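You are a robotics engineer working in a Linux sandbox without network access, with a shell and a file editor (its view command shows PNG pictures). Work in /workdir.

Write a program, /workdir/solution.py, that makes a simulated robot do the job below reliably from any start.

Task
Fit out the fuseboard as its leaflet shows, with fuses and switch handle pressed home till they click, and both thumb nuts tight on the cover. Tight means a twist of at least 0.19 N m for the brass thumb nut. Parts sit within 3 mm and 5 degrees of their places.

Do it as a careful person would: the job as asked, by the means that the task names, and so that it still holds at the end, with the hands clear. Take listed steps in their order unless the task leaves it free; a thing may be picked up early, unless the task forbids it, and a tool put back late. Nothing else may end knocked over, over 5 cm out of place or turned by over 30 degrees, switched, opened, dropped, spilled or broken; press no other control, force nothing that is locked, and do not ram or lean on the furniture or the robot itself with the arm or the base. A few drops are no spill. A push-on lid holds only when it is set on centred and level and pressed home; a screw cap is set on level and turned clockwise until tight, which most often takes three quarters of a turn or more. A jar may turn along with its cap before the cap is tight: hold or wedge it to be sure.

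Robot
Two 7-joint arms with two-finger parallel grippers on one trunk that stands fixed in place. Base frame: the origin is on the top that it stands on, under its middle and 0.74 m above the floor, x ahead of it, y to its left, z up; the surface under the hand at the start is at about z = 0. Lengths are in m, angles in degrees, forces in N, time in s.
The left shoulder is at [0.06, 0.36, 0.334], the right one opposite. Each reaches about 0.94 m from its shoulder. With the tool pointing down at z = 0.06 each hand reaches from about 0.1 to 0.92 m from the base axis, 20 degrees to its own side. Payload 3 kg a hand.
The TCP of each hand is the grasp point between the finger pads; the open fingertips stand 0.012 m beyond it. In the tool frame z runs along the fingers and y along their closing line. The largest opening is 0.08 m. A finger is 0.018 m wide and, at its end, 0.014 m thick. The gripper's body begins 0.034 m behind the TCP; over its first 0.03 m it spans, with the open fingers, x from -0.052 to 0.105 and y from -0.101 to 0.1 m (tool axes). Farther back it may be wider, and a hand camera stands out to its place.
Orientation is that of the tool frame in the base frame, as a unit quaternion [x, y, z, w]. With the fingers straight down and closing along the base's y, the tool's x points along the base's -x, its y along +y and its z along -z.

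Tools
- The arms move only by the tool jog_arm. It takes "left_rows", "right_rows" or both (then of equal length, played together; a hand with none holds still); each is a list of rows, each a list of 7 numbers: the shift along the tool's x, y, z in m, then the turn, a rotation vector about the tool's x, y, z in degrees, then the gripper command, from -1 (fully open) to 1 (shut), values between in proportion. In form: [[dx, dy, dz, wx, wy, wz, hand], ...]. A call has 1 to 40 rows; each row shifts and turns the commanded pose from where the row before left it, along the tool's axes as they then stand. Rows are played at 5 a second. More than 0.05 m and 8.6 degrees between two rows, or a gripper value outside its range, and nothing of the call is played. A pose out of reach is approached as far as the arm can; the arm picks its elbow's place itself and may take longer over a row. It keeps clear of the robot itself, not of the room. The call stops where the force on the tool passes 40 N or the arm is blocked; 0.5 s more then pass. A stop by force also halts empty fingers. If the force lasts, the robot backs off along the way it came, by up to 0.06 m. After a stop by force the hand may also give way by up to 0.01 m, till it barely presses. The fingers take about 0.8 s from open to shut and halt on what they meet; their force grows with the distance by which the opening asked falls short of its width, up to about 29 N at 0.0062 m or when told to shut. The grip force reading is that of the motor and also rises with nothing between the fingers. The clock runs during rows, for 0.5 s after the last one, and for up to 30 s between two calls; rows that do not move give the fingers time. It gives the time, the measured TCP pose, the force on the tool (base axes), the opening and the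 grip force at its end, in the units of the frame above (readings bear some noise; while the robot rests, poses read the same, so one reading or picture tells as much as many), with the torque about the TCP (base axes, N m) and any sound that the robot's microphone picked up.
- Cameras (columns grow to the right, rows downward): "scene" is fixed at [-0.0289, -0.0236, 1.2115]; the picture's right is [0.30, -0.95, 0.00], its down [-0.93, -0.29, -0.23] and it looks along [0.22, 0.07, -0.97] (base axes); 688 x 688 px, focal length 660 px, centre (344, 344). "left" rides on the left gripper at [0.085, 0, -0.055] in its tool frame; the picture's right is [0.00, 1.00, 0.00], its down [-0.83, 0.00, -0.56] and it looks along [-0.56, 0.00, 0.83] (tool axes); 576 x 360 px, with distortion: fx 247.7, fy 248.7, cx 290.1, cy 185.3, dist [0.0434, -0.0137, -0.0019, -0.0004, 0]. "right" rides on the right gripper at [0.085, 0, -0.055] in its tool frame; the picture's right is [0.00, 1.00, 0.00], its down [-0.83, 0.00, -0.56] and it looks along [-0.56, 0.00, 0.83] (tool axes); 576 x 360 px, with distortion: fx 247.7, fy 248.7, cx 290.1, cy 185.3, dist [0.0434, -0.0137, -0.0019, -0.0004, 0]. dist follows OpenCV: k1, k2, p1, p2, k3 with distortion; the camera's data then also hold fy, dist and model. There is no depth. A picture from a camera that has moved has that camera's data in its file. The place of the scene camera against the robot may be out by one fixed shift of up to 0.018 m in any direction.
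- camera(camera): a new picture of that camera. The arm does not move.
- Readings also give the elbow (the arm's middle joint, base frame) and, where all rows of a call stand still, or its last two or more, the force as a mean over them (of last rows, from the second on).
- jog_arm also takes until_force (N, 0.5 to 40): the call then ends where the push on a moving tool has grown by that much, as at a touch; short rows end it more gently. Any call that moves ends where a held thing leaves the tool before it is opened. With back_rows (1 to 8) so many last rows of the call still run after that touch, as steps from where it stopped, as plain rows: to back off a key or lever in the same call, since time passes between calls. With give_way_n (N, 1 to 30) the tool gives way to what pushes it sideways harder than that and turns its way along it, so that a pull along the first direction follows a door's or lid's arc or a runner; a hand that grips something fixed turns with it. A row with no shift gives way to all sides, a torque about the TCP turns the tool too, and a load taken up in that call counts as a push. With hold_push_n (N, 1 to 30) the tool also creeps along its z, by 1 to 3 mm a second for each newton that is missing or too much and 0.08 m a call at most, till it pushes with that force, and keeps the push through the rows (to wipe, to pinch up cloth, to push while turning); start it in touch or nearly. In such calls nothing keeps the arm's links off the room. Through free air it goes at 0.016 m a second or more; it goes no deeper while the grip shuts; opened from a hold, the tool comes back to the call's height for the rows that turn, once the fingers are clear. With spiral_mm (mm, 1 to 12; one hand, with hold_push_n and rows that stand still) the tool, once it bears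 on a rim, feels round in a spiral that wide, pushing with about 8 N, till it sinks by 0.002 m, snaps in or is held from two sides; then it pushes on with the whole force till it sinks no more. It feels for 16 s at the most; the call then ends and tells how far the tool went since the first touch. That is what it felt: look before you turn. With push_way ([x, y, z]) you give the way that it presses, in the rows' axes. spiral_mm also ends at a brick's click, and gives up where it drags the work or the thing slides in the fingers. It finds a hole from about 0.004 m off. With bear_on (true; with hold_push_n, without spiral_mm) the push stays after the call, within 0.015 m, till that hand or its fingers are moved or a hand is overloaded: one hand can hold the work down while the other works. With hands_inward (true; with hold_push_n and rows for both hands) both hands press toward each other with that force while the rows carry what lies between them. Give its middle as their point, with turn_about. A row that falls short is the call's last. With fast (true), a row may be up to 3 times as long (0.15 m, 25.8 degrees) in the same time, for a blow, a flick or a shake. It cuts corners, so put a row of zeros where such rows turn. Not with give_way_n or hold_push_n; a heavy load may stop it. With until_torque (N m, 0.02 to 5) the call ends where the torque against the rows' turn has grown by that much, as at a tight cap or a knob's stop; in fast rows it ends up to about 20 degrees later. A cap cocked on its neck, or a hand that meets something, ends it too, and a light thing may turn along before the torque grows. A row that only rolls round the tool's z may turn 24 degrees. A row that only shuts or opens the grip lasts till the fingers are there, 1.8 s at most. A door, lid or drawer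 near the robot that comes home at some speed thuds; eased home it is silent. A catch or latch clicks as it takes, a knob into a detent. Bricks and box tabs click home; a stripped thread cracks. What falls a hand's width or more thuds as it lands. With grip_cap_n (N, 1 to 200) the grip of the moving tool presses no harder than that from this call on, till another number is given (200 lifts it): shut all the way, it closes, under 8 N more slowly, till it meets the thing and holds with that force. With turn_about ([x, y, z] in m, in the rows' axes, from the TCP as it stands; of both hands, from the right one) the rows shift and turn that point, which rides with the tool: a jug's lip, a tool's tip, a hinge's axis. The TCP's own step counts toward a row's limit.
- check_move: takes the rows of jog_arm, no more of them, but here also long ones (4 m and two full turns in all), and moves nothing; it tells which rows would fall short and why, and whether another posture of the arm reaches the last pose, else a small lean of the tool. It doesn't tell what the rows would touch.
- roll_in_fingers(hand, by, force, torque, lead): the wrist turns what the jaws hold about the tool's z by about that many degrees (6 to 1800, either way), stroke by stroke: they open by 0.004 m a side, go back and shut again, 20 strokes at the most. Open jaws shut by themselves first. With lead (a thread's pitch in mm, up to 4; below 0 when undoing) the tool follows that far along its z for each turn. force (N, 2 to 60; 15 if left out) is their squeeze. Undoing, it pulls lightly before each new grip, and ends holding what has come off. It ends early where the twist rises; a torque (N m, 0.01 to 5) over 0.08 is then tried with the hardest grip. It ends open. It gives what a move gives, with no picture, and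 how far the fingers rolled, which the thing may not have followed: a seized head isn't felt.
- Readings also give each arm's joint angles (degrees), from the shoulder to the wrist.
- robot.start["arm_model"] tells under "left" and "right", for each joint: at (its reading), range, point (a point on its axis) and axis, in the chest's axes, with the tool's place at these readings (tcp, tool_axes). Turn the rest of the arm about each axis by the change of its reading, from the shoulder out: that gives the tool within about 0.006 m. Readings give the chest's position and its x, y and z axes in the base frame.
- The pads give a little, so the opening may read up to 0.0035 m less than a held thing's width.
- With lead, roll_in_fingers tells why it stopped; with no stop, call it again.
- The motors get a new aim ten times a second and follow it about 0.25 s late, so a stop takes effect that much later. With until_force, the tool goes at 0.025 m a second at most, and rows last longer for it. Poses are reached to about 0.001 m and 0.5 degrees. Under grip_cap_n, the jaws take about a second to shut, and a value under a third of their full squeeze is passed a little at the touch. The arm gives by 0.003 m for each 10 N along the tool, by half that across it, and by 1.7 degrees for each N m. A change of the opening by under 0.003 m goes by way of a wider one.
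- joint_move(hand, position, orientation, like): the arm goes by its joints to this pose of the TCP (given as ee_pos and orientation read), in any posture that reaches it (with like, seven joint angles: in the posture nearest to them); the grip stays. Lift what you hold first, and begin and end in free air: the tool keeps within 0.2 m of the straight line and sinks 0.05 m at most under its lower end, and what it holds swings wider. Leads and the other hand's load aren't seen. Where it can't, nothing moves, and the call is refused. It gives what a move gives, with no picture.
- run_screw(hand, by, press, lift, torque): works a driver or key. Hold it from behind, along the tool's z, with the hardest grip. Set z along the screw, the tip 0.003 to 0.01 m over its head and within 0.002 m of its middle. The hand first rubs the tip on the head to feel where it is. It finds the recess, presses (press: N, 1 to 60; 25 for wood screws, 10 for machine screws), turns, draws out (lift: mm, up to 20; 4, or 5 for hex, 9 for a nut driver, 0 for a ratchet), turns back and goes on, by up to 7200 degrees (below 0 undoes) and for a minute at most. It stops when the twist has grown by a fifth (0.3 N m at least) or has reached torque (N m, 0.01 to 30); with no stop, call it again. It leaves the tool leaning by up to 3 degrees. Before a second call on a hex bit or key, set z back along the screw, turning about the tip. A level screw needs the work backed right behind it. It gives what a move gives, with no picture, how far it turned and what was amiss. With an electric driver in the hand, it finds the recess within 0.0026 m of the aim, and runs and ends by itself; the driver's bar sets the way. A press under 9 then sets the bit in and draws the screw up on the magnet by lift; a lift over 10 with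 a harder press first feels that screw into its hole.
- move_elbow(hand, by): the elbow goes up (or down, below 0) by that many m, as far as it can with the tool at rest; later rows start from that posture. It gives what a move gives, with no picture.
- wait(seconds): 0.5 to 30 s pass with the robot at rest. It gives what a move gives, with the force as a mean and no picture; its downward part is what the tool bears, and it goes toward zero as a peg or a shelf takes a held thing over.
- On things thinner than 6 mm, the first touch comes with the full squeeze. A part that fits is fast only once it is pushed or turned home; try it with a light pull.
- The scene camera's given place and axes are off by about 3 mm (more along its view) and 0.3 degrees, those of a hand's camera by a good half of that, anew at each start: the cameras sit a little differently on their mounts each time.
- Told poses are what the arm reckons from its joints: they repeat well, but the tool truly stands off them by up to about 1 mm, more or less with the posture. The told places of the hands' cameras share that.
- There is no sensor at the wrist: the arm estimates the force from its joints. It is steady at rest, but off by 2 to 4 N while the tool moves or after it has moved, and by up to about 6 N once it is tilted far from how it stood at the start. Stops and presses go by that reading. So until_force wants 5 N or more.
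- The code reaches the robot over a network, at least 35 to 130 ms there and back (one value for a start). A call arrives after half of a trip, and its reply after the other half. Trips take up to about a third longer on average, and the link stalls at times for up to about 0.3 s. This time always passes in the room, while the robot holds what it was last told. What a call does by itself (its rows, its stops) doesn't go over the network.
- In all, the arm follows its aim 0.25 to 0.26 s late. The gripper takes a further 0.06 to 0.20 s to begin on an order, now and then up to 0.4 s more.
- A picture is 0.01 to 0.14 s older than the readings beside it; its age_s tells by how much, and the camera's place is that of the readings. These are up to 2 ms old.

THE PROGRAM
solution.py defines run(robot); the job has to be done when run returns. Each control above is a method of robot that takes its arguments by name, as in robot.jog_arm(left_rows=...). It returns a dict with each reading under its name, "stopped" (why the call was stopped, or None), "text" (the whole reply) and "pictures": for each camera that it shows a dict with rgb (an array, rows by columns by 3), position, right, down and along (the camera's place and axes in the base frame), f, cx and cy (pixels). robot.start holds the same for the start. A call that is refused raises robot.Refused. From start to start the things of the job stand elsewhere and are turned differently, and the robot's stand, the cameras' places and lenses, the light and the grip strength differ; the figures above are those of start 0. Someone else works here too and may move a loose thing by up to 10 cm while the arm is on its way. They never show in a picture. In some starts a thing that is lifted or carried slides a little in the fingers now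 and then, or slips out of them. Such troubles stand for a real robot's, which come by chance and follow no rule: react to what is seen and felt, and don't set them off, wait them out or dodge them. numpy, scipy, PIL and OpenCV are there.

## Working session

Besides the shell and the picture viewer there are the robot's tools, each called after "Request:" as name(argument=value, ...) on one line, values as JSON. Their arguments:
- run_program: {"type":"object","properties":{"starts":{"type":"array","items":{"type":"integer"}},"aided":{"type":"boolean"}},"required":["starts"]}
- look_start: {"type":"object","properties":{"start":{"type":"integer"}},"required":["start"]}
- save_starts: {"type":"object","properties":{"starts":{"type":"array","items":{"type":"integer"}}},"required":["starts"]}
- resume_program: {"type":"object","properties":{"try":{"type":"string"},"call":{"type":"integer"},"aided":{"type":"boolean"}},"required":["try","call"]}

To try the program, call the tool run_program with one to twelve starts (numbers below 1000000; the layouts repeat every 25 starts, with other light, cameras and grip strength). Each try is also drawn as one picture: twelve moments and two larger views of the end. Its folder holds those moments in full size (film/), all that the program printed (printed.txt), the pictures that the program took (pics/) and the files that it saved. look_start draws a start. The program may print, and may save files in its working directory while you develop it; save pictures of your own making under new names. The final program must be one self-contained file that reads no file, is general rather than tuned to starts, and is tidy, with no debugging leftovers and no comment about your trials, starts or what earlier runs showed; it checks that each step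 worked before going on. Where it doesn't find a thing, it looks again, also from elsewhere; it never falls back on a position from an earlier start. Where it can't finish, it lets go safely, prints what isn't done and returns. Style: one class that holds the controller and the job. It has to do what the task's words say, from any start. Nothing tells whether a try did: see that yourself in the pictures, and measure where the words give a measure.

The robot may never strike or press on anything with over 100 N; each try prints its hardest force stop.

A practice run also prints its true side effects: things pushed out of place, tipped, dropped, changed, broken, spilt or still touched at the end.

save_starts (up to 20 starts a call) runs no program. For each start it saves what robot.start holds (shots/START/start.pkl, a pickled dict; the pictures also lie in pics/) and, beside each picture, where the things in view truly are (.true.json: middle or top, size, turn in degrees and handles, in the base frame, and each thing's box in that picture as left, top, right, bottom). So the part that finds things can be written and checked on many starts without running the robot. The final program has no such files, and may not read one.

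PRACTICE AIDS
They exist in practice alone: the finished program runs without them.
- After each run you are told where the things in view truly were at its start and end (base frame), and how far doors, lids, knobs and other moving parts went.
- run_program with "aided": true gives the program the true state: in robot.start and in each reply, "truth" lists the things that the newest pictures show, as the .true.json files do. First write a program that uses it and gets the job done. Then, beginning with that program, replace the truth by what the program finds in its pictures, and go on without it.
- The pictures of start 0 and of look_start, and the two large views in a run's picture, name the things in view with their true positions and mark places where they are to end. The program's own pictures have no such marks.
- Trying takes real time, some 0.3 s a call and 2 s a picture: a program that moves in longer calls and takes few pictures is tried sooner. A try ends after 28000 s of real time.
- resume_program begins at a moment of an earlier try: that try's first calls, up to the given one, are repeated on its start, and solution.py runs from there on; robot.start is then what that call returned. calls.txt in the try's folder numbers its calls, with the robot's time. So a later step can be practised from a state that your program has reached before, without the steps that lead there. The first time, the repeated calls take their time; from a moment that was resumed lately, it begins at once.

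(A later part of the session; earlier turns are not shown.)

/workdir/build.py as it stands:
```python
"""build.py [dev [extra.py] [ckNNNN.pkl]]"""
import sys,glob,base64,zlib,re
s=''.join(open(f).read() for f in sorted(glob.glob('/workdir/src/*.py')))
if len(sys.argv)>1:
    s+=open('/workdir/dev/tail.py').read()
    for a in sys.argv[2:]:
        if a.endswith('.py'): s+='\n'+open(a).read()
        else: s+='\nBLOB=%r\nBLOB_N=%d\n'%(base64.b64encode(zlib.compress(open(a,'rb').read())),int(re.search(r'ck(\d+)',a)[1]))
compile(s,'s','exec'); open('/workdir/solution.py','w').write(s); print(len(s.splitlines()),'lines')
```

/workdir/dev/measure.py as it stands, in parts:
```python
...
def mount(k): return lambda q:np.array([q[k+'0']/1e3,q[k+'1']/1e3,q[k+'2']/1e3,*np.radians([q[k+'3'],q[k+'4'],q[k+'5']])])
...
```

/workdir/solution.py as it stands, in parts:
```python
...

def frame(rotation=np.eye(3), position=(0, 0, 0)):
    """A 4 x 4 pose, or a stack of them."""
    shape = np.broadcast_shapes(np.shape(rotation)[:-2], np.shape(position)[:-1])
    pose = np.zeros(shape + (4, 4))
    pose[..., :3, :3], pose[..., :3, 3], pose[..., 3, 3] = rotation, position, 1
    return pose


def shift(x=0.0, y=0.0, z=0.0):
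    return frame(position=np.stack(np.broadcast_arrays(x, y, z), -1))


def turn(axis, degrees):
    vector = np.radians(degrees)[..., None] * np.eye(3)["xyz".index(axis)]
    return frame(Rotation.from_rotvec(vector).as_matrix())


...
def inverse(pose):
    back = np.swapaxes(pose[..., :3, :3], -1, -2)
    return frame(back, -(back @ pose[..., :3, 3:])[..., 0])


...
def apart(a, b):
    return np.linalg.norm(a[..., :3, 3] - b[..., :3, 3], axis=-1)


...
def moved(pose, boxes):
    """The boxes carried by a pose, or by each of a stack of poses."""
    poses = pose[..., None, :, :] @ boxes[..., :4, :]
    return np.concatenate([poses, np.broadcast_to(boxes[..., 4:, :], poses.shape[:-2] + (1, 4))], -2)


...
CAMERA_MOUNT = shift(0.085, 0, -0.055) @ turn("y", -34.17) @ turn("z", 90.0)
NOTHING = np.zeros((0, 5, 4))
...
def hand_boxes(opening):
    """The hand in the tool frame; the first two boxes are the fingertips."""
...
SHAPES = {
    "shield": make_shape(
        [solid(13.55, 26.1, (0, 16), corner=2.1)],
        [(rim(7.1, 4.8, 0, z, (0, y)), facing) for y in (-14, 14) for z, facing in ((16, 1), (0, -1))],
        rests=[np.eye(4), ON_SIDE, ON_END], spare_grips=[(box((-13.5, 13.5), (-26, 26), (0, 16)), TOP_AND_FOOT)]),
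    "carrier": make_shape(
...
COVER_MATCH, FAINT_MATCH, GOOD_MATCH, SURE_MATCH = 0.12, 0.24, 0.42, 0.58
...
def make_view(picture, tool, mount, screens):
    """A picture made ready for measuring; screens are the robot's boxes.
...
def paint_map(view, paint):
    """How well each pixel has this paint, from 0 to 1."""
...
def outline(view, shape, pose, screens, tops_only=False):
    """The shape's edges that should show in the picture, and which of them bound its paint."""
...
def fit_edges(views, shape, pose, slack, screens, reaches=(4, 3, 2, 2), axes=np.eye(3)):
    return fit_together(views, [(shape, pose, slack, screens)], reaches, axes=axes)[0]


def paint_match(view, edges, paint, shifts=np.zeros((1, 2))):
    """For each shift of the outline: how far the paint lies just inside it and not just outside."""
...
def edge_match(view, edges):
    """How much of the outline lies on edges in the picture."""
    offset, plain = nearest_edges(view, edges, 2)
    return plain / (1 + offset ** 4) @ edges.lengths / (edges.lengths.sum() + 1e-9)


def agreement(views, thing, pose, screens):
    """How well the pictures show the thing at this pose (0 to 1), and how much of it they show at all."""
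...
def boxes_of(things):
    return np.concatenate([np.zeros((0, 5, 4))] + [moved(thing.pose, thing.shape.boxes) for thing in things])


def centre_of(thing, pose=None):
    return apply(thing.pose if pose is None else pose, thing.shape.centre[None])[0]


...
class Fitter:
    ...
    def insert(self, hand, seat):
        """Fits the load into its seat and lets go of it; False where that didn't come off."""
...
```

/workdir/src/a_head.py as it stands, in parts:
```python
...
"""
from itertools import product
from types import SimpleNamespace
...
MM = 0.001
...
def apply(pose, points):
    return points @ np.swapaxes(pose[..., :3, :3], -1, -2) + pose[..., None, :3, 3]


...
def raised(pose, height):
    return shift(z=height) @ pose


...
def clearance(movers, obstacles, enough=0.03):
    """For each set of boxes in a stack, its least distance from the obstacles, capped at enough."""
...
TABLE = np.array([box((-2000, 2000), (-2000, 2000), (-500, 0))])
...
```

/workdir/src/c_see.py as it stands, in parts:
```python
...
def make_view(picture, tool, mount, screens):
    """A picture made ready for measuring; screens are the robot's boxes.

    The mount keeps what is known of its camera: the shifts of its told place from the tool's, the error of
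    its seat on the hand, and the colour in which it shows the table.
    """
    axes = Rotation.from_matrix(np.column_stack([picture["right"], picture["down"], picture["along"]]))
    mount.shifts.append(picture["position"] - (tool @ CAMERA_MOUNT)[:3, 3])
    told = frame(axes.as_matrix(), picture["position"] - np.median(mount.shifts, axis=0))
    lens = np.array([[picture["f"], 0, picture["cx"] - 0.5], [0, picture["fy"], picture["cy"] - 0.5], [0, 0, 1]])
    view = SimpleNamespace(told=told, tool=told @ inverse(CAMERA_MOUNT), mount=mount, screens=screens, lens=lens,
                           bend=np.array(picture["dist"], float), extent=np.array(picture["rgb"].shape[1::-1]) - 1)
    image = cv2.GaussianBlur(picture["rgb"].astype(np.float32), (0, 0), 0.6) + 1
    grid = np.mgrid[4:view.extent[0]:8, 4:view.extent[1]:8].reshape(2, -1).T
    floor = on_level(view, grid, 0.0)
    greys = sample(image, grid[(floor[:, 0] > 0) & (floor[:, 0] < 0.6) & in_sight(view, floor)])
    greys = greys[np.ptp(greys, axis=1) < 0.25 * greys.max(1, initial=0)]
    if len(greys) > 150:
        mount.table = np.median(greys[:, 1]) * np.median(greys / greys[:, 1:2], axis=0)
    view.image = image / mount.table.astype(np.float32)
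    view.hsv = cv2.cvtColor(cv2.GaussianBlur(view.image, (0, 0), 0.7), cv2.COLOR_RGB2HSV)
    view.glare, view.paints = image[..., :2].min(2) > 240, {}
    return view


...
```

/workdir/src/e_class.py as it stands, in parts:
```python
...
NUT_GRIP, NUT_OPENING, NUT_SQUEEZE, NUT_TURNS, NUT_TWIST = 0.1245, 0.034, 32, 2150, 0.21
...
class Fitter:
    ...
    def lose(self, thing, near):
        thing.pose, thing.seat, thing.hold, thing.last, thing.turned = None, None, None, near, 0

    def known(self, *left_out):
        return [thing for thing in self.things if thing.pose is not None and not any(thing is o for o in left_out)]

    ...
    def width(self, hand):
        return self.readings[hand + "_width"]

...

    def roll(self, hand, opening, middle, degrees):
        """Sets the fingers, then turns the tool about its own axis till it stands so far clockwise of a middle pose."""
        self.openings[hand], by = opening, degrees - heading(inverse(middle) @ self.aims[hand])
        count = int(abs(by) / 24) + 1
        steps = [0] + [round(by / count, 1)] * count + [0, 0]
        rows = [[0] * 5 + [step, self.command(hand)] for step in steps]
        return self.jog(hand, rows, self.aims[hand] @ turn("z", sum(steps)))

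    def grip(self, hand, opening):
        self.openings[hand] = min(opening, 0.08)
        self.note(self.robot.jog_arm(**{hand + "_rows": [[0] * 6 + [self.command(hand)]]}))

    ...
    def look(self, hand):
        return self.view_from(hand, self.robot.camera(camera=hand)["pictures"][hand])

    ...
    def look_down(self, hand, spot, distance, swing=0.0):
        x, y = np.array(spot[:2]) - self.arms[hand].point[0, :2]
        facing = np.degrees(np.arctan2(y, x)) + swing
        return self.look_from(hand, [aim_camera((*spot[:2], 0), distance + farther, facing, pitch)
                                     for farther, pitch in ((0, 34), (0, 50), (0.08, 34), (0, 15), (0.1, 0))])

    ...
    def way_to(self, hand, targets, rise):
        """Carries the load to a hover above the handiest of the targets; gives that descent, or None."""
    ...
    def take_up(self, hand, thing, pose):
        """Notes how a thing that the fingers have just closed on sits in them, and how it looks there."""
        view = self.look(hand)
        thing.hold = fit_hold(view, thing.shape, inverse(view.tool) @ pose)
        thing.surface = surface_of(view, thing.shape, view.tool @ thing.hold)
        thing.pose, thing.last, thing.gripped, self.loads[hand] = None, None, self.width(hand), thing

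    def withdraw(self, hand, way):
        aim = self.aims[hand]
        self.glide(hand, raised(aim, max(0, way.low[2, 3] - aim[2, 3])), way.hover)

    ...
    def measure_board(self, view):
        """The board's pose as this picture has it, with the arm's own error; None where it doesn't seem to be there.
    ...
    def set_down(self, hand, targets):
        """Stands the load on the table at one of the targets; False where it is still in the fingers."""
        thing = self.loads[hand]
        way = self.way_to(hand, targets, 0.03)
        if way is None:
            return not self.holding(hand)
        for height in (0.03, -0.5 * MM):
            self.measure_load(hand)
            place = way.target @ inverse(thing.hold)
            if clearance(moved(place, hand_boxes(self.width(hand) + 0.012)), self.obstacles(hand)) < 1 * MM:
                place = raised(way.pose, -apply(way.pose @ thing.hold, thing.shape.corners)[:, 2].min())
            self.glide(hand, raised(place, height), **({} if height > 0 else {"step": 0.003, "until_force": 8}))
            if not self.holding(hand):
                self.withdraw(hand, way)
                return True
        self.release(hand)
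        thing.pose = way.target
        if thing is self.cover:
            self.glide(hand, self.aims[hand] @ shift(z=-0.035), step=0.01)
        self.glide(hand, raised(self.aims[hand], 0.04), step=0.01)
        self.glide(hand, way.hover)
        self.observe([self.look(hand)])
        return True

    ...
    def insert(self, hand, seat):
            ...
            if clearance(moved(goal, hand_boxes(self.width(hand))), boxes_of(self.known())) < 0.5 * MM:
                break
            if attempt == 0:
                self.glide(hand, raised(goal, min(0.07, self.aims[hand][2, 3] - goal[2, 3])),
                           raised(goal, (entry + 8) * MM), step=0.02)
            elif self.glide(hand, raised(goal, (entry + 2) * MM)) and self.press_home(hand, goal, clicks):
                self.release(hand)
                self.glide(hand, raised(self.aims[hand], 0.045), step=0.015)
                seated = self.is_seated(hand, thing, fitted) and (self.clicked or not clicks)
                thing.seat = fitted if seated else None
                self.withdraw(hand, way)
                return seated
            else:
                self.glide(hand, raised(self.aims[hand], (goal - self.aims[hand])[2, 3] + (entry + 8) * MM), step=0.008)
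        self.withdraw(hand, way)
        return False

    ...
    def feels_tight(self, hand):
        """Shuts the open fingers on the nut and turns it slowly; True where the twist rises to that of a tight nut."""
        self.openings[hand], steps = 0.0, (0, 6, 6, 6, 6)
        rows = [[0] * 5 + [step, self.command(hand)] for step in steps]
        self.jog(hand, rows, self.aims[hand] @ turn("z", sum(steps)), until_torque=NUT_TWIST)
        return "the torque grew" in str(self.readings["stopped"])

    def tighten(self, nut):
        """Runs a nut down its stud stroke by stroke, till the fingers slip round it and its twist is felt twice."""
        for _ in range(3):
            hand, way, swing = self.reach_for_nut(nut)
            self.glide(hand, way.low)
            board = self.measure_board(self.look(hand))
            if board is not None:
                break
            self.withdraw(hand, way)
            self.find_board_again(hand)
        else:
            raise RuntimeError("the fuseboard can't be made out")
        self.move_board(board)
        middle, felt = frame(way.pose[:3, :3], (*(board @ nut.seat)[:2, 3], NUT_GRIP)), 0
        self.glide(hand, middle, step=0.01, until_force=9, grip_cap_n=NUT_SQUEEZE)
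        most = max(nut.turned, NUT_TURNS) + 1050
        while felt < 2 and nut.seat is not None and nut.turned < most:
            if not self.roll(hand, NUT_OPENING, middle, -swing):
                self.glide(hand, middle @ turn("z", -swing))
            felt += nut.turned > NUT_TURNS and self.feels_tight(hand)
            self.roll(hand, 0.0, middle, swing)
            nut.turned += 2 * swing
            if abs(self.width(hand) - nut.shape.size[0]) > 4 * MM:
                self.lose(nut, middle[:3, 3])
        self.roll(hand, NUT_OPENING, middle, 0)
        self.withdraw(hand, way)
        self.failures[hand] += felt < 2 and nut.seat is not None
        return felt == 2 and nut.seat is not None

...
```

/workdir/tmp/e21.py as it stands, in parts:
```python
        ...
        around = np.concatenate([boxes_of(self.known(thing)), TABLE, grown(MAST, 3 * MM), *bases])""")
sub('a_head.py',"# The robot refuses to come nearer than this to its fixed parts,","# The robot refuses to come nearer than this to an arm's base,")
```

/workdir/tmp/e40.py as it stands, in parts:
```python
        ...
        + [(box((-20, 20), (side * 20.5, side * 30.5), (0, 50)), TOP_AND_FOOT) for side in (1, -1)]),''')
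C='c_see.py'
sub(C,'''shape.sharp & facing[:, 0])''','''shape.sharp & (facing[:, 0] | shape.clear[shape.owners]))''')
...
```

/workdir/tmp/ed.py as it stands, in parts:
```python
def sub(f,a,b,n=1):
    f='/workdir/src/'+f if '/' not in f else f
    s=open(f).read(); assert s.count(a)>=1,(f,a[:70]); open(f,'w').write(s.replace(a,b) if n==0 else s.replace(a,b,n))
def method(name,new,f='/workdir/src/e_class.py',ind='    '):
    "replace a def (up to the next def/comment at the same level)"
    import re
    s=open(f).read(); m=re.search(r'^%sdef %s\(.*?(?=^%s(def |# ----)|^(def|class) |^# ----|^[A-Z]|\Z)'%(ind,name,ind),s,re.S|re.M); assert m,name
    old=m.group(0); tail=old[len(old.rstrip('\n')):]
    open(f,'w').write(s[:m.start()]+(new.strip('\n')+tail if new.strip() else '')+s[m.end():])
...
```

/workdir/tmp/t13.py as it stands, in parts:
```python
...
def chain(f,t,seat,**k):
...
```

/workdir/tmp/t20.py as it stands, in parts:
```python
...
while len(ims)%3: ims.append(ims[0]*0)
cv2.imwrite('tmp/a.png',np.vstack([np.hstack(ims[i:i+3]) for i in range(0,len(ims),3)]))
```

```bash
cd /workdir && export OMP_NUM_THREADS=1 OPENBLAS_NUM_THREADS=1 && python build.py && cat > tmp/t30.py <<'EOF'
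import sys,json,glob; sys.path.insert(0,'.')
from solution import *
def load(run,n):
    f=glob.glob(f'runs/{run}/pics/{n:03d}_*.png')[0]; j=json.load(open(f[:-3]+'json')); j['rgb']=cv2.imread(f)[...,::-1].copy()
    for k in ('position','right','down','along'): j[k]=np.array(j[k])
    told=frame(Rotation.from_matrix(np.column_stack([j['right'],j['down'],j['along']])).as_matrix(),j['position'])
    tool=told@inverse(CAMERA_MOUNT)
    return make_view(j,tool,SimpleNamespace(shifts=[],error=np.eye(4),table=np.full(3,135.)),moved(tool,hand_boxes(.036)[:4]))
nut=SimpleNamespace(kind='nut',paint='brass',shape=SHAPES['nut'])
B=shift(.331,-.125)@turn('z',-91.)
out=[]
for n in (507,515,519,522,536,563):
    v=load('043_start111',n)
    b=fit_edges([v],SHAPES['board'],B,[3,3,2,.3,.3,1],NOTHING,(6,5,4,3,2,2))
    e=b@shift(-.14,0,.1143)
    p=fit_edges([v],nut.shape,e,[1.5]*5+[.01],NOTHING,(5,4,3,2,2))
    ed=outline(v,nut.shape,p,NOTHING)
    print(n,'agree %.2f edge %.2f paint %.2f apart %.1f'%(agreement([v],nut,p,NOTHING)[0],edge_match(v,ed),paint_match(v,ed,'brass')[0],apart(p,e)*1e3), v.mount.table)
    im=cv2.resize(np.uint8(np.clip(v.image*120,0,255))[...,::-1],None,fx=5,fy=5); pm=cv2.resize(np.uint8(paint_map(v,'brass')*255),None,fx=5,fy=5)[...,None].repeat(3,2)
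    for q in ed.pixels:
        for i in (im,pm): cv2.circle(i,tuple(np.int32(q*5+2)),1,(0,0,255),-1)
    c=np.int32(ed.pixels.mean(0)*5); out.append(np.vstack([cv2.getRectSubPix(i,(300,300),tuple(map(float,c))) for i in (im,pm)]))
cv2.imwrite('tmp/a.png',np.hstack(out))
EOF
python tmp/t30.py
```

```text
1915 lines
507 agree 0.00 edge 0.16 paint -0.03 apart 1.3 [117.484146 118.1617   105.82037 ]
515 agree 0.00 edge 0.76 paint -0.09 apart 1.9 [114.98328  115.590546 103.48935 ]
519 agree 0.61 edge 0.71 paint 0.52 apart 0.6 [123.4479   124.18342  110.950676]
522 agree 0.54 edge 0.70 paint 0.42 apart 0.7 [116.27124 117.18592 104.88095]
536 agree 0.82 edge 0.82 paint 0.83 apart 1.1 [114.36762 114.97464 102.38395]
563 agree 0.82 edge 0.83 paint 0.81 apart 1.1 [113.69714  114.2301   101.704285]
```

View /workdir/tmp/a.png

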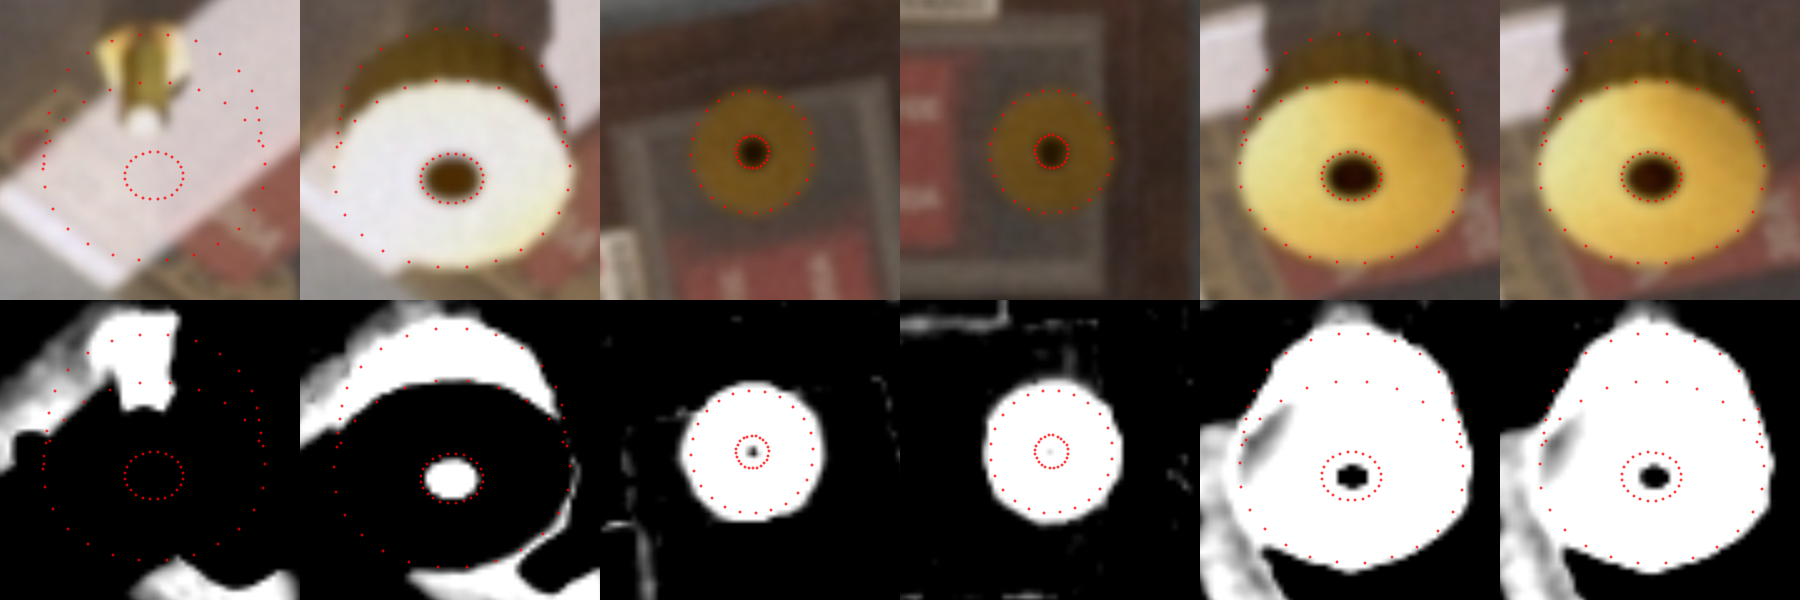

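```bash
cd /workdir && export OMP_NUM_THREADS=1 OPENBLAS_NUM_THREADS=1 && python - <<'EOF'
import cv2,numpy as np,glob
im=cv2.imread('runs/043_start111/pics/515_left.png'); print(im[205:215:3,272:306:6,::-1].reshape(-1,3).tolist(), im.reshape(-1,3).max(0))
for r in ('043_start102','043_start104','043_start105','043_start109','043_start111','035_start57','035_start68','035_start88','035_start96'):
    for h in ('left','right'):
        fs=sorted(glob.glob(f'runs/{r}/pics/*_{h}.png'))[::3]
        m=[np.percentile(cv2.imread(f)[...,1:].min(2),99.9) for f in fs]
        print(r,h,np.round(np.percentile(m,[50,90,100])),end=' | ')
    print()
EOF
cat tmp/ed.py
```

```text
[[221, 220, 201], [220, 223, 202], [123, 104, 69], [72, 42, 4], [218, 214, 186], [221, 222, 191], [223, 221, 204], [222, 221, 203], [112, 93, 62], [70, 39, 0], [226, 220, 189], [223, 226, 193], [224, 223, 205], [222, 222, 202], [219, 213, 189], [154, 141, 112], [225, 222, 195], [219, 222, 182], [225, 226, 207], [228, 224, 205], [224, 223, 200], [222, 221, 193], [220, 221, 187], [222, 222, 178]] [215 230 231]
043_start102 left [214. 248. 253.] | 043_start102 right [193. 224. 229.] | 
043_start104 left [238. 255. 255.] | 043_start104 right [210. 248. 255.] | 
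043_start105 left [198. 239. 242.] | 043_start105 right [185. 209. 234.] | 
043_start109 left [184. 202. 239.] | 043_start109 right [183. 219. 246.] | 
043_start111 left [204. 220. 232.] | 043_start111 right [226. 255. 255.] | 
035_start57 left [227. 253. 255.] | 035_start57 right [247. 255. 255.] | 
035_start68 left [205. 228. 255.] | 035_start68 right [205. 246. 251.] | 
035_start88 left [216. 254. 255.] | 035_start88 right [210. 238. 255.] | 
035_start96 left [197. 222. 234.] | 035_start96 right [198. 237. 255.] | 
def sub(f,a,b,n=1):
    f='/workdir/src/'+f if '/' not in f else f
    s=open(f).read(); assert s.count(a)>=1,(f,a[:70]); open(f,'w').write(s.replace(a,b) if n==0 else s.replace(a,b,n))
def method(name,new,f='/workdir/src/e_class.py',ind='    '):
    "replace a def (up to the next def/comment at the same level)"
    import re
    s=open(f).read(); m=re.search(r'^%sdef %s\(.*?(?=^%s(def |# ----)|^(def|class) |^# ----|^[A-Z]|\Z)'%(ind,name,ind),s,re.S|re.M); assert m,name
    old=m.group(0); tail=old[len(old.rstrip('\n')):]
    open(f,'w').write(s[:m.start()]+(new.strip('\n')+tail if new.strip() else '')+s[m.end():])
def func(name,new,f): method(name,new,'/workdir/src/'+f,'')
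```

```bash
cd /workdir && export OMP_NUM_THREADS=1 OPENBLAS_NUM_THREADS=1 && python - <<'EOF'
import sys; sys.path.insert(0,'tmp')
from ed import *
sub('c_see.py','''    view.glare, view.paints = image[..., :2].min(2) > 240, {}
''','''    bright = image[..., :2].min(2)
    view.glare, view.paints = bright > max(205, 0.93 * bright.max()), {}
''')
sub('e_class.py','''    def roll(self, hand, opening, middle, degrees):''','''    def roll(self, hand, opening, middle, degrees, pause=2):''')
sub('e_class.py','''* count + [0, 0]
''','''* count + [0] * pause
''')
sub('e_class.py','''        thing = self.loads[hand]
        way = self.way_to(hand, targets, 0.03)
''','''        thing = self.loads[hand]
        tips = clearance(moved(targets @ inverse(thing.hold), hand_boxes(self.width(hand) + 0.011)[:2]), TABLE)
        way = self.way_to(hand, raised(targets, np.maximum(2.4 * MM - tips, 0)), 0.03)
''')
sub('e_class.py','''        thing.pose = way.target
        if thing is self.cover:''','''        thing.pose = raised(way.target, -apply(way.target, thing.shape.corners)[:, 2].min())
        if thing is self.cover:''')
sub('e_class.py','''                seated = self.is_seated(hand, thing, fitted) and (self.clicked or not clicks)
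                thing.seat = fitted if seated else None
                self.withdraw(hand, way)
                return seated
''','''                view = self.look(hand)
                self.withdraw(hand, way)
                seated = self.is_seated(hand, thing, fitted, view) and (self.clicked or not clicks)
                thing.seat = fitted if seated else None
                return seated
''')
method('is_seated','''
    def is_seated(self, hand, thing, fitted, view):
        """Whether a part sits in its place in this picture, or else in one from above; notes where it is."""
        screens = boxes_of(self.known(self.board))
        slack = [1.5, 1.5, 1.5, 1.5, 1.5, 1.5 if thing.shape.spin else 0.01]
        thing.pose = self.board.pose @ fitted
        for view in chain([view], (other for swing in (-50, 50)
                                   for other in self.look_down(hand, centre_of(thing), 0.36, swing))):
            board = self.measure_board(view)
            expected = (self.board.pose if board is None else board) @ fitted
            pose = fit_edges([view], thing.shape, expected, slack, screens, (5, 4, 3, 2, 2))
            thing.score = agreement([view], thing, pose, screens)[0]
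            if thing.score > 0.15 and apart(pose, expected) < 7 * MM:
                return True
            if thing.score > GOOD_MATCH:
                thing.pose = pose
                return False
        self.lose(thing, centre_of(thing))
        return False
''')
sub('a_head.py','from itertools import product','from itertools import chain, product')
sub('e_class.py','''    def tighten(self, nut):
''','''    def bears_twist(self, hand):
        """Opens the fingers with the arm at rest; True where that takes the twist of a tight nut off the wrist."""
        twisted = self.readings[hand + "_wrist_torque"][2]
        self.grip(hand, NUT_OPENING)
        return twisted - self.readings[hand + "_wrist_torque"][2] > NUT_TWIST

    def tighten(self, nut):
''')
sub('e_class.py','''        """Runs a nut down its stud stroke by stroke, till the fingers slip round it and its twist is felt twice."""
''','''        """Runs a nut down its stud stroke by stroke, till the fingers slip round it and its twist is felt twice.

        The twist peaks as the fingers ride over a ridge, one every 30 degrees, so the last strokes end at varied angles.
        """
'''.replace("so the last strokes end at varied angles","so the last strokes vary in length"))
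sub('e_class.py','''        most = max(nut.turned, NUT_TURNS) + 1050
''','''        most, short = max(nut.turned, NUT_TURNS) + 2200, 0
''')
sub('e_class.py','''            felt += nut.turned > NUT_TURNS and self.feels_tight(hand)
            self.roll(hand, 0.0, middle, swing)
            nut.turned += 2 * swing
            if abs(self.width(hand) - nut.shape.size[0]) > 4 * MM:
                self.lose(nut, middle[:3, 3])
''','''            is_down = nut.turned > NUT_TURNS
            rises = is_down and self.feels_tight(hand)
            self.roll(hand, 0.0, middle, swing - short % min(swing, 30), pause=1)
            nut.turned += 2 * swing
            if abs(self.width(hand) - nut.shape.size[0]) > 4 * MM:
                self.lose(nut, middle[:3, 3])
            elif is_down:
                bears = self.bears_twist(hand)
                felt, short = felt + (rises or bears), short + 9 * (not bears)
''')
EOF
cat > dev/x_tw5.py <<'EOF'
EOF
sed -i 's/feels_tight=None,/feels_tight=None, bears_twist=None,/; s/is_seated=lambda s, r, h, t, f:/is_seated=lambda s, r, h, t, f, v:/' dev/tail.py
python build.py && awk 'length>120' solution.py; python tmp/t30.py; grep -n "def tighten" -A45 solution.py; grep -n "def set_down" -A8 solution.py; python - <<'EOF'
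import sys; sys.path.insert(0,'/workdir')
from solution import *
t=np.zeros((0,4,4)); print(clearance(moved(t, hand_boxes(.03)[:2]), TABLE).shape)
t=shift(.3,0,np.array([.013,.02]))@turn('y',180.); c=clearance(moved(t, hand_boxes(.03)[:2]), TABLE); print(c, raised(t,np.maximum(2.4*MM-c,0))[:,2,3])
EOF
```

```text
1935 lines
507 agree 0.00 edge 0.16 paint -0.10 apart 1.3 [117.484146 118.1617   105.82037 ]
515 agree 0.62 edge 0.76 paint 0.51 apart 1.9 [114.98328  115.590546 103.48935 ]
519 agree 0.61 edge 0.71 paint 0.52 apart 0.6 [123.4479   124.18342  110.950676]
522 agree 0.54 edge 0.70 paint 0.42 apart 0.7 [116.27124 117.18592 104.88095]
536 agree 0.83 edge 0.82 paint 0.85 apart 1.1 [114.36762 114.97464 102.38395]
563 agree 0.83 edge 0.83 paint 0.83 apart 1.1 [113.69714  114.2301   101.704285]
1845:    def tighten(self, nut):
1846-        """Runs a nut down its stud stroke by stroke, till the fingers slip round it and its twist is felt twice.
1847-
1848-        The twist peaks as the fingers ride over a ridge, one every 30 degrees, so the last strokes vary in length.
1849-        """
1850-        for _ in range(3):
1851-            hand, way, swing = self.reach_for_nut(nut)
1852-            self.glide(hand, way.low)
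1853-            board = self.measure_board(self.look(hand))
1854-            if board is not None:
1855-                break
1856-            self.withdraw(hand, way)
1857-            self.find_board_again(hand)
1858-        else:
1859-            raise RuntimeError("the fuseboard can't be made out")
1860-        self.move_board(board)
1861-        middle, felt = frame(way.pose[:3, :3], (*(board @ nut.seat)[:2, 3], NUT_GRIP)), 0
1862-        self.glide(hand, middle, step=0.01, until_force=9, grip_cap_n=NUT_SQUEEZE)
1863-        most, short = max(nut.turned, NUT_TURNS) + 2200, 0
1864-        while felt < 2 and nut.seat is not None and nut.turned < most:
1865-            if not self.roll(hand, NUT_OPENING, middle, -swing):
1866-                self.glide(hand, middle @ turn("z", -swing))
1867-            is_down = nut.turned > NUT_TURNS
1868-            rises = is_down and self.feels_tight(hand)
1869-            self.roll(hand, 0.0, middle, swing - short % min(swing, 30), pause=1)
1870-            nut.turned += 2 * swing
1871-            if abs(self.width(hand) - nut.shape.size[0]) > 4 * MM:
1872-                self.lose(nut, middle[:3, 3])
1873-            elif is_down:
1874-                bears = self.bears_twist(hand)
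1875-                felt, short = felt + (rises or bears), short + 9 * (not bears)
1876-        self.roll(hand, NUT_OPENING, middle, 0)
1877-        self.withdraw(hand, way)
1878-        self.failures[hand] += felt < 2 and nut.seat is not None
1879-        return felt == 2 and nut.seat is not None
1880-
1881-    def fasten(self, x):
1882-        """Sets a nut on the stud at x and tightens it; True once it is tight."""
1883-        for _ in range(4):
1884-            on_stud = [thing for thing in self.things
1885-                       if thing.seat is not None and apart(thing.seat, seat_for("nut", x)) < 1 * MM]
1886-            if self.tighten(on_stud[0] if on_stud else self.install("nut", x)):
1887-                return True
1888-        return False
1889-
1890-    def free_nuts(self):
1633:    def set_down(self, hand, targets):
1634-        """Stands the load on the table at one of the targets; False where it is still in the fingers."""
1635-        thing = self.loads[hand]
1636-        tips = clearance(moved(targets @ inverse(thing.hold), hand_boxes(self.width(hand) + 0.011)[:2]), TABLE)
1637-        way = self.way_to(hand, raised(targets, np.maximum(2.4 * MM - tips, 0)), 0.03)
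1638-        if way is None:
1639-            return not self.holding(hand)
1640-        for height in (0.03, -0.5 * MM):
1641-            self.measure_load(hand)
(0,)
[0.001 0.008] [0.0144 0.02  ]
```

```bash
cd /workdir && rm -rf tmp/src_bak9; cp -r src tmp/src_bak9; python build.py
```

```text
1935 lines
```

Request:
run_program(starts=[134,112,114])

```text
start 134: the program ran to its end; ended at 1119 s after 675 calls; force stops 0; side effects: none; picture: runs/047_start134/film.png
truly, at the start (base frame, m): spare fuseboard middle [0.309, 0.183, 0.06], turned -96.0 degrees; red fuse shield middle [0.606, -0.072, 0.008], turned -92.0 degrees; blue fuse shield middle [0.462, -0.068, 0.008], turned 0.0 degrees; white fuse shield middle [0.613, -0.144, 0.008], turned 68.0 degrees; green fuse shield middle [0.319, -0.239, 0.008], turned 157.0 degrees; white fuse shield middle [0.493, 0.21, 0.008], turned 4.0 degrees; yellow fuse shield middle [0.116, -0.066, 0.008], turned 30.0 degrees; clear fuse cover middle [0.403, 0.564, 0.033], turned -89.0 degrees; red fuse carrier middle [0.261, 0.429, 0.011], turned -140.0 degrees; blue fuse carrier middle [0.598, 0.513, 0.02], turned -54.0 degrees; white fuse carrier middle [0.099, 0.618, 0.02], turned -39.0 degrees; green fuse carrier middle [0.16, 0.741, 0.02], turned 53.0 degrees; white fuse carrier middle [0.235, 0.578, 0.02], turned 59.0 degrees; yellow fuse carrier middle [0.506, 0.365, 0.02], turned 113.0 degrees; main switch handle middle [0.456, 0.027, 0.012], turned -25.0 degrees; brass thumb nut middle [0.501, 0.077, 0.007], turned 138.0 degrees
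truly, at the end (base frame, m): spare fuseboard middle [0.31, 0.184, 0.06], turned -96.0 degrees; red fuse shield middle [0.322, 0.293, 0.066], turned -96.0 degrees; blue fuse shield middle [0.318, 0.261, 0.066], turned 84.0 degrees; white fuse shield middle [0.316, 0.23, 0.066], turned 84.0 degrees; green fuse shield middle [0.312, 0.197, 0.066], turned -96.0 degrees; white fuse shield middle [0.309, 0.166, 0.066], turned 83.0 degrees; yellow fuse shield middle [0.305, 0.134, 0.066], turned -96.0 degrees; clear fuse cover middle [0.313, 0.212, 0.091], turned 84.0 degrees; red fuse carrier middle [0.322, 0.293, 0.083], turned -97.0 degrees; blue fuse carrier middle [0.319, 0.261, 0.083], turned -97.0 degrees; white fuse carrier middle [0.315, 0.228, 0.083], turned 84.0 degrees; green fuse carrier middle [0.312, 0.197, 0.083], turned -98.0 degrees; white fuse carrier middle [0.308, 0.166, 0.083], turned -97.0 degrees; yellow fuse carrier middle [0.304, 0.134, 0.083], turned 84.0 degrees; main switch handle middle [0.295, 0.054, 0.082], turned -96.0 degrees; brass thumb nut middle [0.326, 0.323, 0.115], turned 134.0 degrees
The fuseboard is fitted out.

start 112: the program ran to its end; ended at 1023 s after 632 calls; force stops 0; side effects: none; picture: runs/047_start112/film.png
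truly, at the start (base frame, m): spare fuseboard middle [0.3, -0.018, 0.06], turned -87.0 degrees; red fuse shield middle [0.504, -0.226, 0.008], turned -109.0 degrees; blue fuse shield middle [0.477, -0.085, 0.008], turned 38.0 degrees; white fuse shield middle [0.138, -0.167, 0.008], turned -40.0 degrees; green fuse shield middle [0.623, -0.334, 0.008], turned -142.0 degrees; yellow fuse shield middle [0.547, -0.461, 0.008], turned 85.0 degrees; clear fuse cover middle [0.387, 0.32, 0.033], turned -93.0 degrees; red fuse carrier middle [0.43, 0.496, 0.02], turned 21.0 degrees; blue fuse carrier middle [0.219, 0.302, 0.02], turned 86.0 degrees; white fuse carrier middle [0.546, 0.061, 0.02], turned -3.0 degrees; white fuse carrier middle [0.456, 0.123, 0.02], turned 79.0 degrees; yellow fuse carrier middle [0.334, 0.512, 0.02], turned -148.0 degrees; brass thumb nut middle [0.535, -0.066, 0.007], turned 17.0 degrees; brass thumb nut middle [0.633, -0.398, 0.007], turned -79.0 degrees; fuseboard leaflet middle [0.698, -0.004, 0.133], turned -90.0 degrees
truly, at the end (base frame, m): spare fuseboard middle [0.3, -0.019, 0.06], turned -87.0 degrees; red fuse shield middle [0.294, 0.091, 0.066], turned -87.0 degrees; white fuse shield middle [0.297, 0.027, 0.066], turned 93.0 degrees; green fuse shield middle [0.299, -0.004, 0.066], turned -87.0 degrees; white fuse shield middle [0.301, -0.037, 0.066], turned 93.0 degrees; yellow fuse shield middle [0.302, -0.069, 0.066], turned 93.0 degrees; clear fuse cover middle [0.298, 0.012, 0.09], turned -87.0 degrees; red fuse carrier middle [0.294, 0.091, 0.083], turned -87.0 degrees; blue fuse carrier middle [0.295, 0.059, 0.083], turned -87.0 degrees; white fuse carrier middle [0.297, 0.027, 0.083], turned -86.0 degrees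; green fuse carrier middle [0.298, -0.005, 0.083], turned 92.0 degrees; white fuse carrier middle [0.3, -0.037, 0.083], turned 93.0 degrees; yellow fuse carrier middle [0.302, -0.068, 0.083], turned 93.0 degrees; main switch handle middle [0.306, -0.148, 0.082], turned 93.0 degrees; brass thumb nut middle [0.304, -0.098, 0.115], turned 51.0 degrees; brass thumb nut middle [0.292, 0.121, 0.115], turned 14.0 degrees
truly, parts that move: white pizza box lid flap turns from 90 (shut) to 0 (open) degrees: 0 at the start, 0 to 0 on the way, 0 at the end
The red carrier slipped out of the fingers.
The fuseboard is fitted out.

start 114: the program ran to its end; ended at 990 s after 575 calls; force stops 0; side effects: none; picture: runs/047_start114/film.png
truly, at the start (base frame, m): spare fuseboard middle [0.284, -0.011, 0.06], turned 1.0 degrees; red fuse shield middle [0.182, -0.215, 0.008], turned 109.0 degrees; blue fuse shield middle [0.498, -0.428, 0.008], turned -128.0 degrees; white fuse shield middle [0.319, -0.422, 0.008], turned -7.0 degrees; green fuse shield middle [0.376, -0.128, 0.008], turned -87.0 degrees; white fuse shield middle [0.311, -0.288, 0.008], turned 73.0 degrees; yellow fuse shield middle [0.258, -0.452, 0.008], turned -119.0 degrees; clear fuse cover middle [0.361, 0.266, 0.033], turned -90.0 degrees; red fuse carrier middle [0.51, 0.118, 0.02], turned 137.0 degrees; blue fuse carrier middle [0.293, -0.209, 0.02], turned 55.0 degrees; white fuse carrier middle [0.45, 0.331, 0.02], turned -139.0 degrees; green fuse carrier middle [0.482, 0.443, 0.02], turned -97.0 degrees; main switch handle middle [0.472, -0.182, 0.012], turned -93.0 degrees; brass thumb nut middle [0.341, -0.346, 0.007], turned -153.0 degrees; brass thumb nut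 middle [0.441, -0.32, 0.007], turned -21.0 degrees; fuseboard leaflet middle [0.687, -0.139, 0.133], turned -89.0 degrees
truly, at the end (base frame, m): spare fuseboard middle [0.283, -0.01, 0.06], turned 0.0 degrees; red fuse shield middle [0.174, -0.011, 0.066], turned 0.0 degrees; blue fuse shield middle [0.206, -0.011, 0.066], turned 0.0 degrees; white fuse shield middle [0.301, -0.01, 0.066], turned -180.0 degrees; green fuse shield middle [0.269, -0.01, 0.066], turned 0.0 degrees; white fuse shield middle [0.237, -0.01, 0.066], turned 0.0 degrees; yellow fuse shield middle [0.333, -0.01, 0.066], turned 0.0 degrees; clear fuse cover middle [0.254, -0.01, 0.09], turned 0.0 degrees; blue fuse carrier middle [0.205, -0.01, 0.083], turned 0.0 degrees; white fuse carrier middle [0.238, -0.01, 0.083], turned -180.0 degrees; green fuse carrier middle [0.269, -0.01, 0.083], turned -180.0 degrees; white fuse carrier middle [0.301, -0.009, 0.083], turned 1.0 degrees; yellow fuse carrier middle [0.333, -0.009, 0.083], turned -180.0 degrees; main switch handle middle [0.413, -0.009, 0.082], turned 1.0 degrees; brass thumb nut middle [0.363, -0.009, 0.115], turned -85.0 degrees; poaching cup middle [0.175, 0.765, 0.024], turned 5.0 degrees
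The fuseboard is fitted out.
```

Request:
run_program(starts=[136,106,108,110])

```text
start 136: the program ran to its end; ended at 910 s after 575 calls; force stops 0; side effects: none; picture: runs/048_start136/film.png
truly, at the start (base frame, m): spare fuseboard middle [0.331, -0.125, 0.06], turned -91.0 degrees; red fuse shield middle [0.437, -0.42, 0.008], turned -15.0 degrees; blue fuse shield middle [0.23, -0.571, 0.008], turned 155.0 degrees; white fuse shield middle [0.126, -0.113, 0.008], turned 85.0 degrees; green fuse shield middle [0.558, -0.42, 0.008], turned 78.0 degrees; white fuse shield middle [0.511, -0.095, 0.008], turned 139.0 degrees; yellow fuse shield middle [0.438, -0.613, 0.008], turned -41.0 degrees; clear fuse cover middle [0.459, 0.217, 0.033], turned -93.0 degrees; red fuse carrier middle [0.177, 0.442, 0.02], turned -149.0 degrees; blue fuse carrier middle [0.425, 0.418, 0.02], turned -153.0 degrees; white fuse carrier middle [0.161, -0.031, 0.02], turned 143.0 degrees; green fuse carrier middle [0.274, 0.133, 0.028], turned 82.0 degrees; white fuse carrier middle [0.133, 0.2, 0.02], turned -138.0 degrees; yellow fuse carrier middle [0.195, 0.307, 0.02], turned -99.0 degrees; main switch handle middle [0.486, -0.243, 0.012], turned -6.0 degrees; brass thumb nut middle [0.443, -0.199, 0.007], turned 133.0 degrees
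truly, at the end (base frame, m): spare fuseboard middle [0.33, -0.125, 0.06], turned -91.0 degrees; white fuse shield middle [0.331, -0.143, 0.066], turned 89.0 degrees; green fuse shield middle [0.33, -0.112, 0.066], turned 89.0 degrees; yellow fuse shield middle [0.33, -0.176, 0.066], turned 89.0 degrees; clear fuse cover middle [0.331, -0.095, 0.09], turned -91.0 degrees; white fuse carrier middle [0.331, -0.079, 0.083], turned -90.0 degrees; green fuse carrier middle [0.33, -0.111, 0.083], turned 88.0 degrees; white fuse carrier middle [0.33, -0.144, 0.083], turned -92.0 degrees; yellow fuse carrier middle [0.329, -0.175, 0.083], turned -92.0 degrees; main switch handle middle [0.328, -0.255, 0.082], turned -91.0 degrees; brass thumb nut middle [0.329, -0.205, 0.115], turned 163.0 degrees; poaching cup middle [0.175, 0.765, 0.024], turned 5.0 degrees; poaching cup middle [0.175, 0.875, 0.024], turned -25.0 degrees; poacher lid middle [0.355, 0.81, 0.032], turned -90.0 degrees; white pizza box lid flap middle [0.29, -1.052, 0.002], turned to 0.0 degrees (shut 90.0, open 0.0); white pizza box left lid wing middle [0.182, -1.162, 0.002], turned to 0.0 degrees (shut 90.0, open 0.0)
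truly, parts that move: white pizza box lid flap turns from 90 (shut) to 0 (open) degrees: 0 at the start, 0 to 0 on the way, 0 at the end; white pizza box left lid wing turns from 90 (shut) to 0 (open) degrees: 0 at the start, 0 to 0 on the way, 0 at the end
The fuseboard is fitted out.

start 106: the program ran to its end; ended at 931 s after 560 calls; force stops 0; side effects: none; picture: runs/048_start106/film.png
truly, at the start (base frame, m): spare fuseboard middle [0.353, 0.2, 0.06], turned 1.0 degrees; red fuse shield middle [0.274, -0.237, 0.008], turned 68.0 degrees; blue fuse shield middle [0.439, -0.276, 0.008], turned 150.0 degrees; white fuse shield middle [0.604, -0.119, 0.008], turned 162.0 degrees; green fuse shield middle [0.292, -0.06, 0.008], turned -24.0 degrees; white fuse shield middle [0.194, -0.133, 0.008], turned 39.0 degrees; yellow fuse shield middle [0.418, -0.007, 0.008], turned -150.0 degrees; clear fuse cover middle [0.478, 0.592, 0.033], turned -71.0 degrees; red fuse carrier middle [0.304, 0.334, 0.02], turned -155.0 degrees; blue fuse carrier middle [0.453, 0.362, 0.02], turned -165.0 degrees; white fuse carrier middle [0.169, 0.683, 0.02], turned -145.0 degrees; green fuse carrier middle [0.193, 0.405, 0.028], turned 97.0 degrees; white fuse carrier middle [0.46, 0.426, 0.02], turned 72.0 degrees; yellow fuse carrier middle [0.324, 0.696, 0.02], turned 156.0 degrees; brass thumb nut middle [0.466, -0.1, 0.007], turned -66.0 degrees; brass thumb nut middle [0.492, 0.012, 0.007], turned 17.0 degrees
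truly, at the end (base frame, m): spare fuseboard middle [0.353, 0.2, 0.06], turned 1.0 degrees; red fuse shield middle [0.243, 0.199, 0.066], turned 1.0 degrees; blue fuse shield middle [0.274, 0.199, 0.066], turned -179.0 degrees; white fuse shield middle [0.307, 0.2, 0.066], turned -180.0 degrees; green fuse shield middle [0.34, 0.2, 0.066], turned 1.0 degrees; white fuse shield middle [0.372, 0.2, 0.066], turned -179.0 degrees; yellow fuse shield middle [0.403, 0.201, 0.066], turned 1.0 degrees; clear fuse cover middle [0.323, 0.2, 0.091], turned 1.0 degrees; red fuse carrier middle [0.243, 0.199, 0.083], turned -179.0 degrees; blue fuse carrier middle [0.275, 0.199, 0.083], turned -180.0 degrees; white fuse carrier middle [0.371, 0.2, 0.083], turned -180.0 degrees; green fuse carrier middle [0.339, 0.2, 0.083], turned 1.0 degrees; white fuse carrier middle [0.306, 0.2, 0.083], turned 1.0 degrees; yellow fuse carrier middle [0.403, 0.201, 0.083], turned -178.0 degrees; main switch handle middle [0.483, 0.201, 0.082], turned -179.0 degrees; brass thumb nut middle [0.213, 0.198, 0.115], turned 28.0 degrees
The fuseboard is fitted out.

start 108: the program ran to its end; ended at 1010 s after 632 calls; force stops 0; side effects: none; picture: runs/048_start108/film.png
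truly, at the start (base frame, m): spare fuseboard middle [0.333, 0.148, 0.06], turned -87.0 degrees; red fuse shield middle [0.539, -0.211, 0.008], turned 177.0 degrees; blue fuse shield middle [0.537, -0.005, 0.008], turned -52.0 degrees; white fuse shield middle [0.34, -0.152, 0.008], turned 176.0 degrees; green fuse shield middle [0.417, -0.165, 0.008], turned -127.0 degrees; white fuse shield middle [0.154, 0.098, 0.008], turned 136.0 degrees; yellow fuse shield middle [0.49, -0.346, 0.008], turned 40.0 degrees; clear fuse cover middle [0.514, 0.418, 0.033], turned 176.0 degrees; red fuse carrier middle [0.118, 0.48, 0.02], turned -160.0 degrees; blue fuse carrier middle [0.512, 0.277, 0.02], turned -152.0 degrees; white fuse carrier middle [0.394, 0.524, 0.02], turned -158.0 degrees; green fuse carrier middle [0.078, 0.562, 0.02], turned -142.0 degrees; white fuse carrier middle [0.496, 0.518, 0.02], turned 44.0 degrees; yellow fuse carrier middle [0.173, 0.432, 0.02], turned -164.0 degrees; main switch handle middle [0.518, 0.098, 0.012], turned 35.0 degrees; brass thumb nut middle [0.181, -0.041, 0.007], turned -60.0 degrees
truly, at the end (base frame, m): spare fuseboard middle [0.333, 0.148, 0.06], turned -87.0 degrees; red fuse shield middle [0.328, 0.258, 0.066], turned 93.0 degrees; green fuse shield middle [0.333, 0.162, 0.066], turned -87.0 degrees; white fuse shield middle [0.334, 0.13, 0.066], turned -87.0 degrees; yellow fuse shield middle [0.336, 0.098, 0.066], turned 93.0 degrees; clear fuse cover middle [0.332, 0.177, 0.091], turned 93.0 degrees; red fuse carrier middle [0.327, 0.258, 0.083], turned 93.0 degrees; blue fuse carrier middle [0.329, 0.225, 0.083], turned -87.0 degrees; white fuse carrier middle [0.334, 0.13, 0.083], turned 93.0 degrees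; green fuse carrier middle [0.332, 0.162, 0.083], turned -87.0 degrees; white fuse carrier middle [0.331, 0.194, 0.083], turned -87.0 degrees; yellow fuse carrier middle [0.336, 0.1, 0.084], turned -87.0 degrees; main switch handle middle [0.34, 0.018, 0.082], turned 93.0 degrees; brass thumb nut middle [0.337, 0.068, 0.115], turned -43.0 degrees; brass thumb nut middle [0.326, 0.288, 0.115], turned 155.0 degrees; white pizza box left lid wing middle [0.182, -0.912, 0.002], turned to 0.0 degrees (shut 90.0, open 0.0)
truly, parts that move: white pizza box left lid wing turns from 90 (shut) to 0 (open) degrees: 0 at the start, 0 to 0 on the way, 0 at the end
The yellow carrier slipped out of the fingers.
The yellow carrier slipped out of the fingers.
The fuseboard is fitted out.

start 110: the program ran to its end; ended at 865 s after 541 calls; force stops 0; side effects: none; picture: runs/048_start110/film.png
truly, at the start (base frame, m): spare fuseboard middle [0.385, 0.092, 0.06], turned -8.0 degrees; red fuse shield middle [0.408, -0.207, 0.008], turned 114.0 degrees; blue fuse shield middle [0.452, -0.265, 0.008], turned 101.0 degrees; white fuse shield middle [0.317, -0.24, 0.008], turned -46.0 degrees; green fuse shield middle [0.313, -0.086, 0.008], turned 4.0 degrees; white fuse shield middle [0.56, -0.271, 0.008], turned -122.0 degrees; yellow fuse shield middle [0.401, -0.322, 0.008], turned -96.0 degrees; clear fuse cover middle [0.386, 0.451, 0.033], turned -91.0 degrees; blue fuse carrier middle [0.109, 0.205, 0.02], turned -84.0 degrees; white fuse carrier middle [0.561, 0.425, 0.02], turned -22.0 degrees; green fuse carrier middle [0.456, 0.239, 0.02], turned -6.0 degrees; white fuse carrier middle [0.492, 0.338, 0.02], turned 106.0 degrees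; main switch handle middle [0.165, -0.067, 0.012], turned -73.0 degrees; brass thumb nut middle [0.257, -0.276, 0.007], turned -153.0 degrees; brass thumb nut middle [0.47, -0.044, 0.007], turned 1.0 degrees; fuseboard leaflet middle [0.691, 0.081, 0.133], turned -90.0 degrees
truly, at the end (base frame, m): spare fuseboard middle [0.386, 0.092, 0.06], turned -8.0 degrees; red fuse shield middle [0.277, 0.108, 0.066], turned 172.0 degrees; blue fuse shield middle [0.309, 0.104, 0.066], turned -8.0 degrees; white fuse shield middle [0.404, 0.09, 0.066], turned -8.0 degrees; green fuse shield middle [0.373, 0.094, 0.066], turned -8.0 degrees; white fuse shield middle [0.341, 0.099, 0.066], turned -8.0 degrees; yellow fuse shield middle [0.435, 0.085, 0.066], turned 172.0 degrees; clear fuse cover middle [0.355, 0.097, 0.09], turned 172.0 degrees; red fuse carrier middle [0.277, 0.108, 0.083], turned 171.0 degrees; blue fuse carrier middle [0.309, 0.103, 0.083], turned -8.0 degrees; white fuse carrier middle [0.34, 0.099, 0.083], turned -7.0 degrees; green fuse carrier middle [0.372, 0.094, 0.083], turned -9.0 degrees; white fuse carrier middle [0.403, 0.09, 0.083], turned 171.0 degrees; yellow fuse carrier middle [0.435, 0.085, 0.083], turned 173.0 degrees; main switch handle middle [0.514, 0.074, 0.082], turned -8.0 degrees; brass thumb nut middle [0.465, 0.081, 0.115], turned -130.0 degrees
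truly, parts that move: white pizza box lid flap turns from 90 (shut) to 0 (open) degrees: 0 at the start, 0 to 0 on the way, 0 at the end
The fuseboard is fitted out.
```

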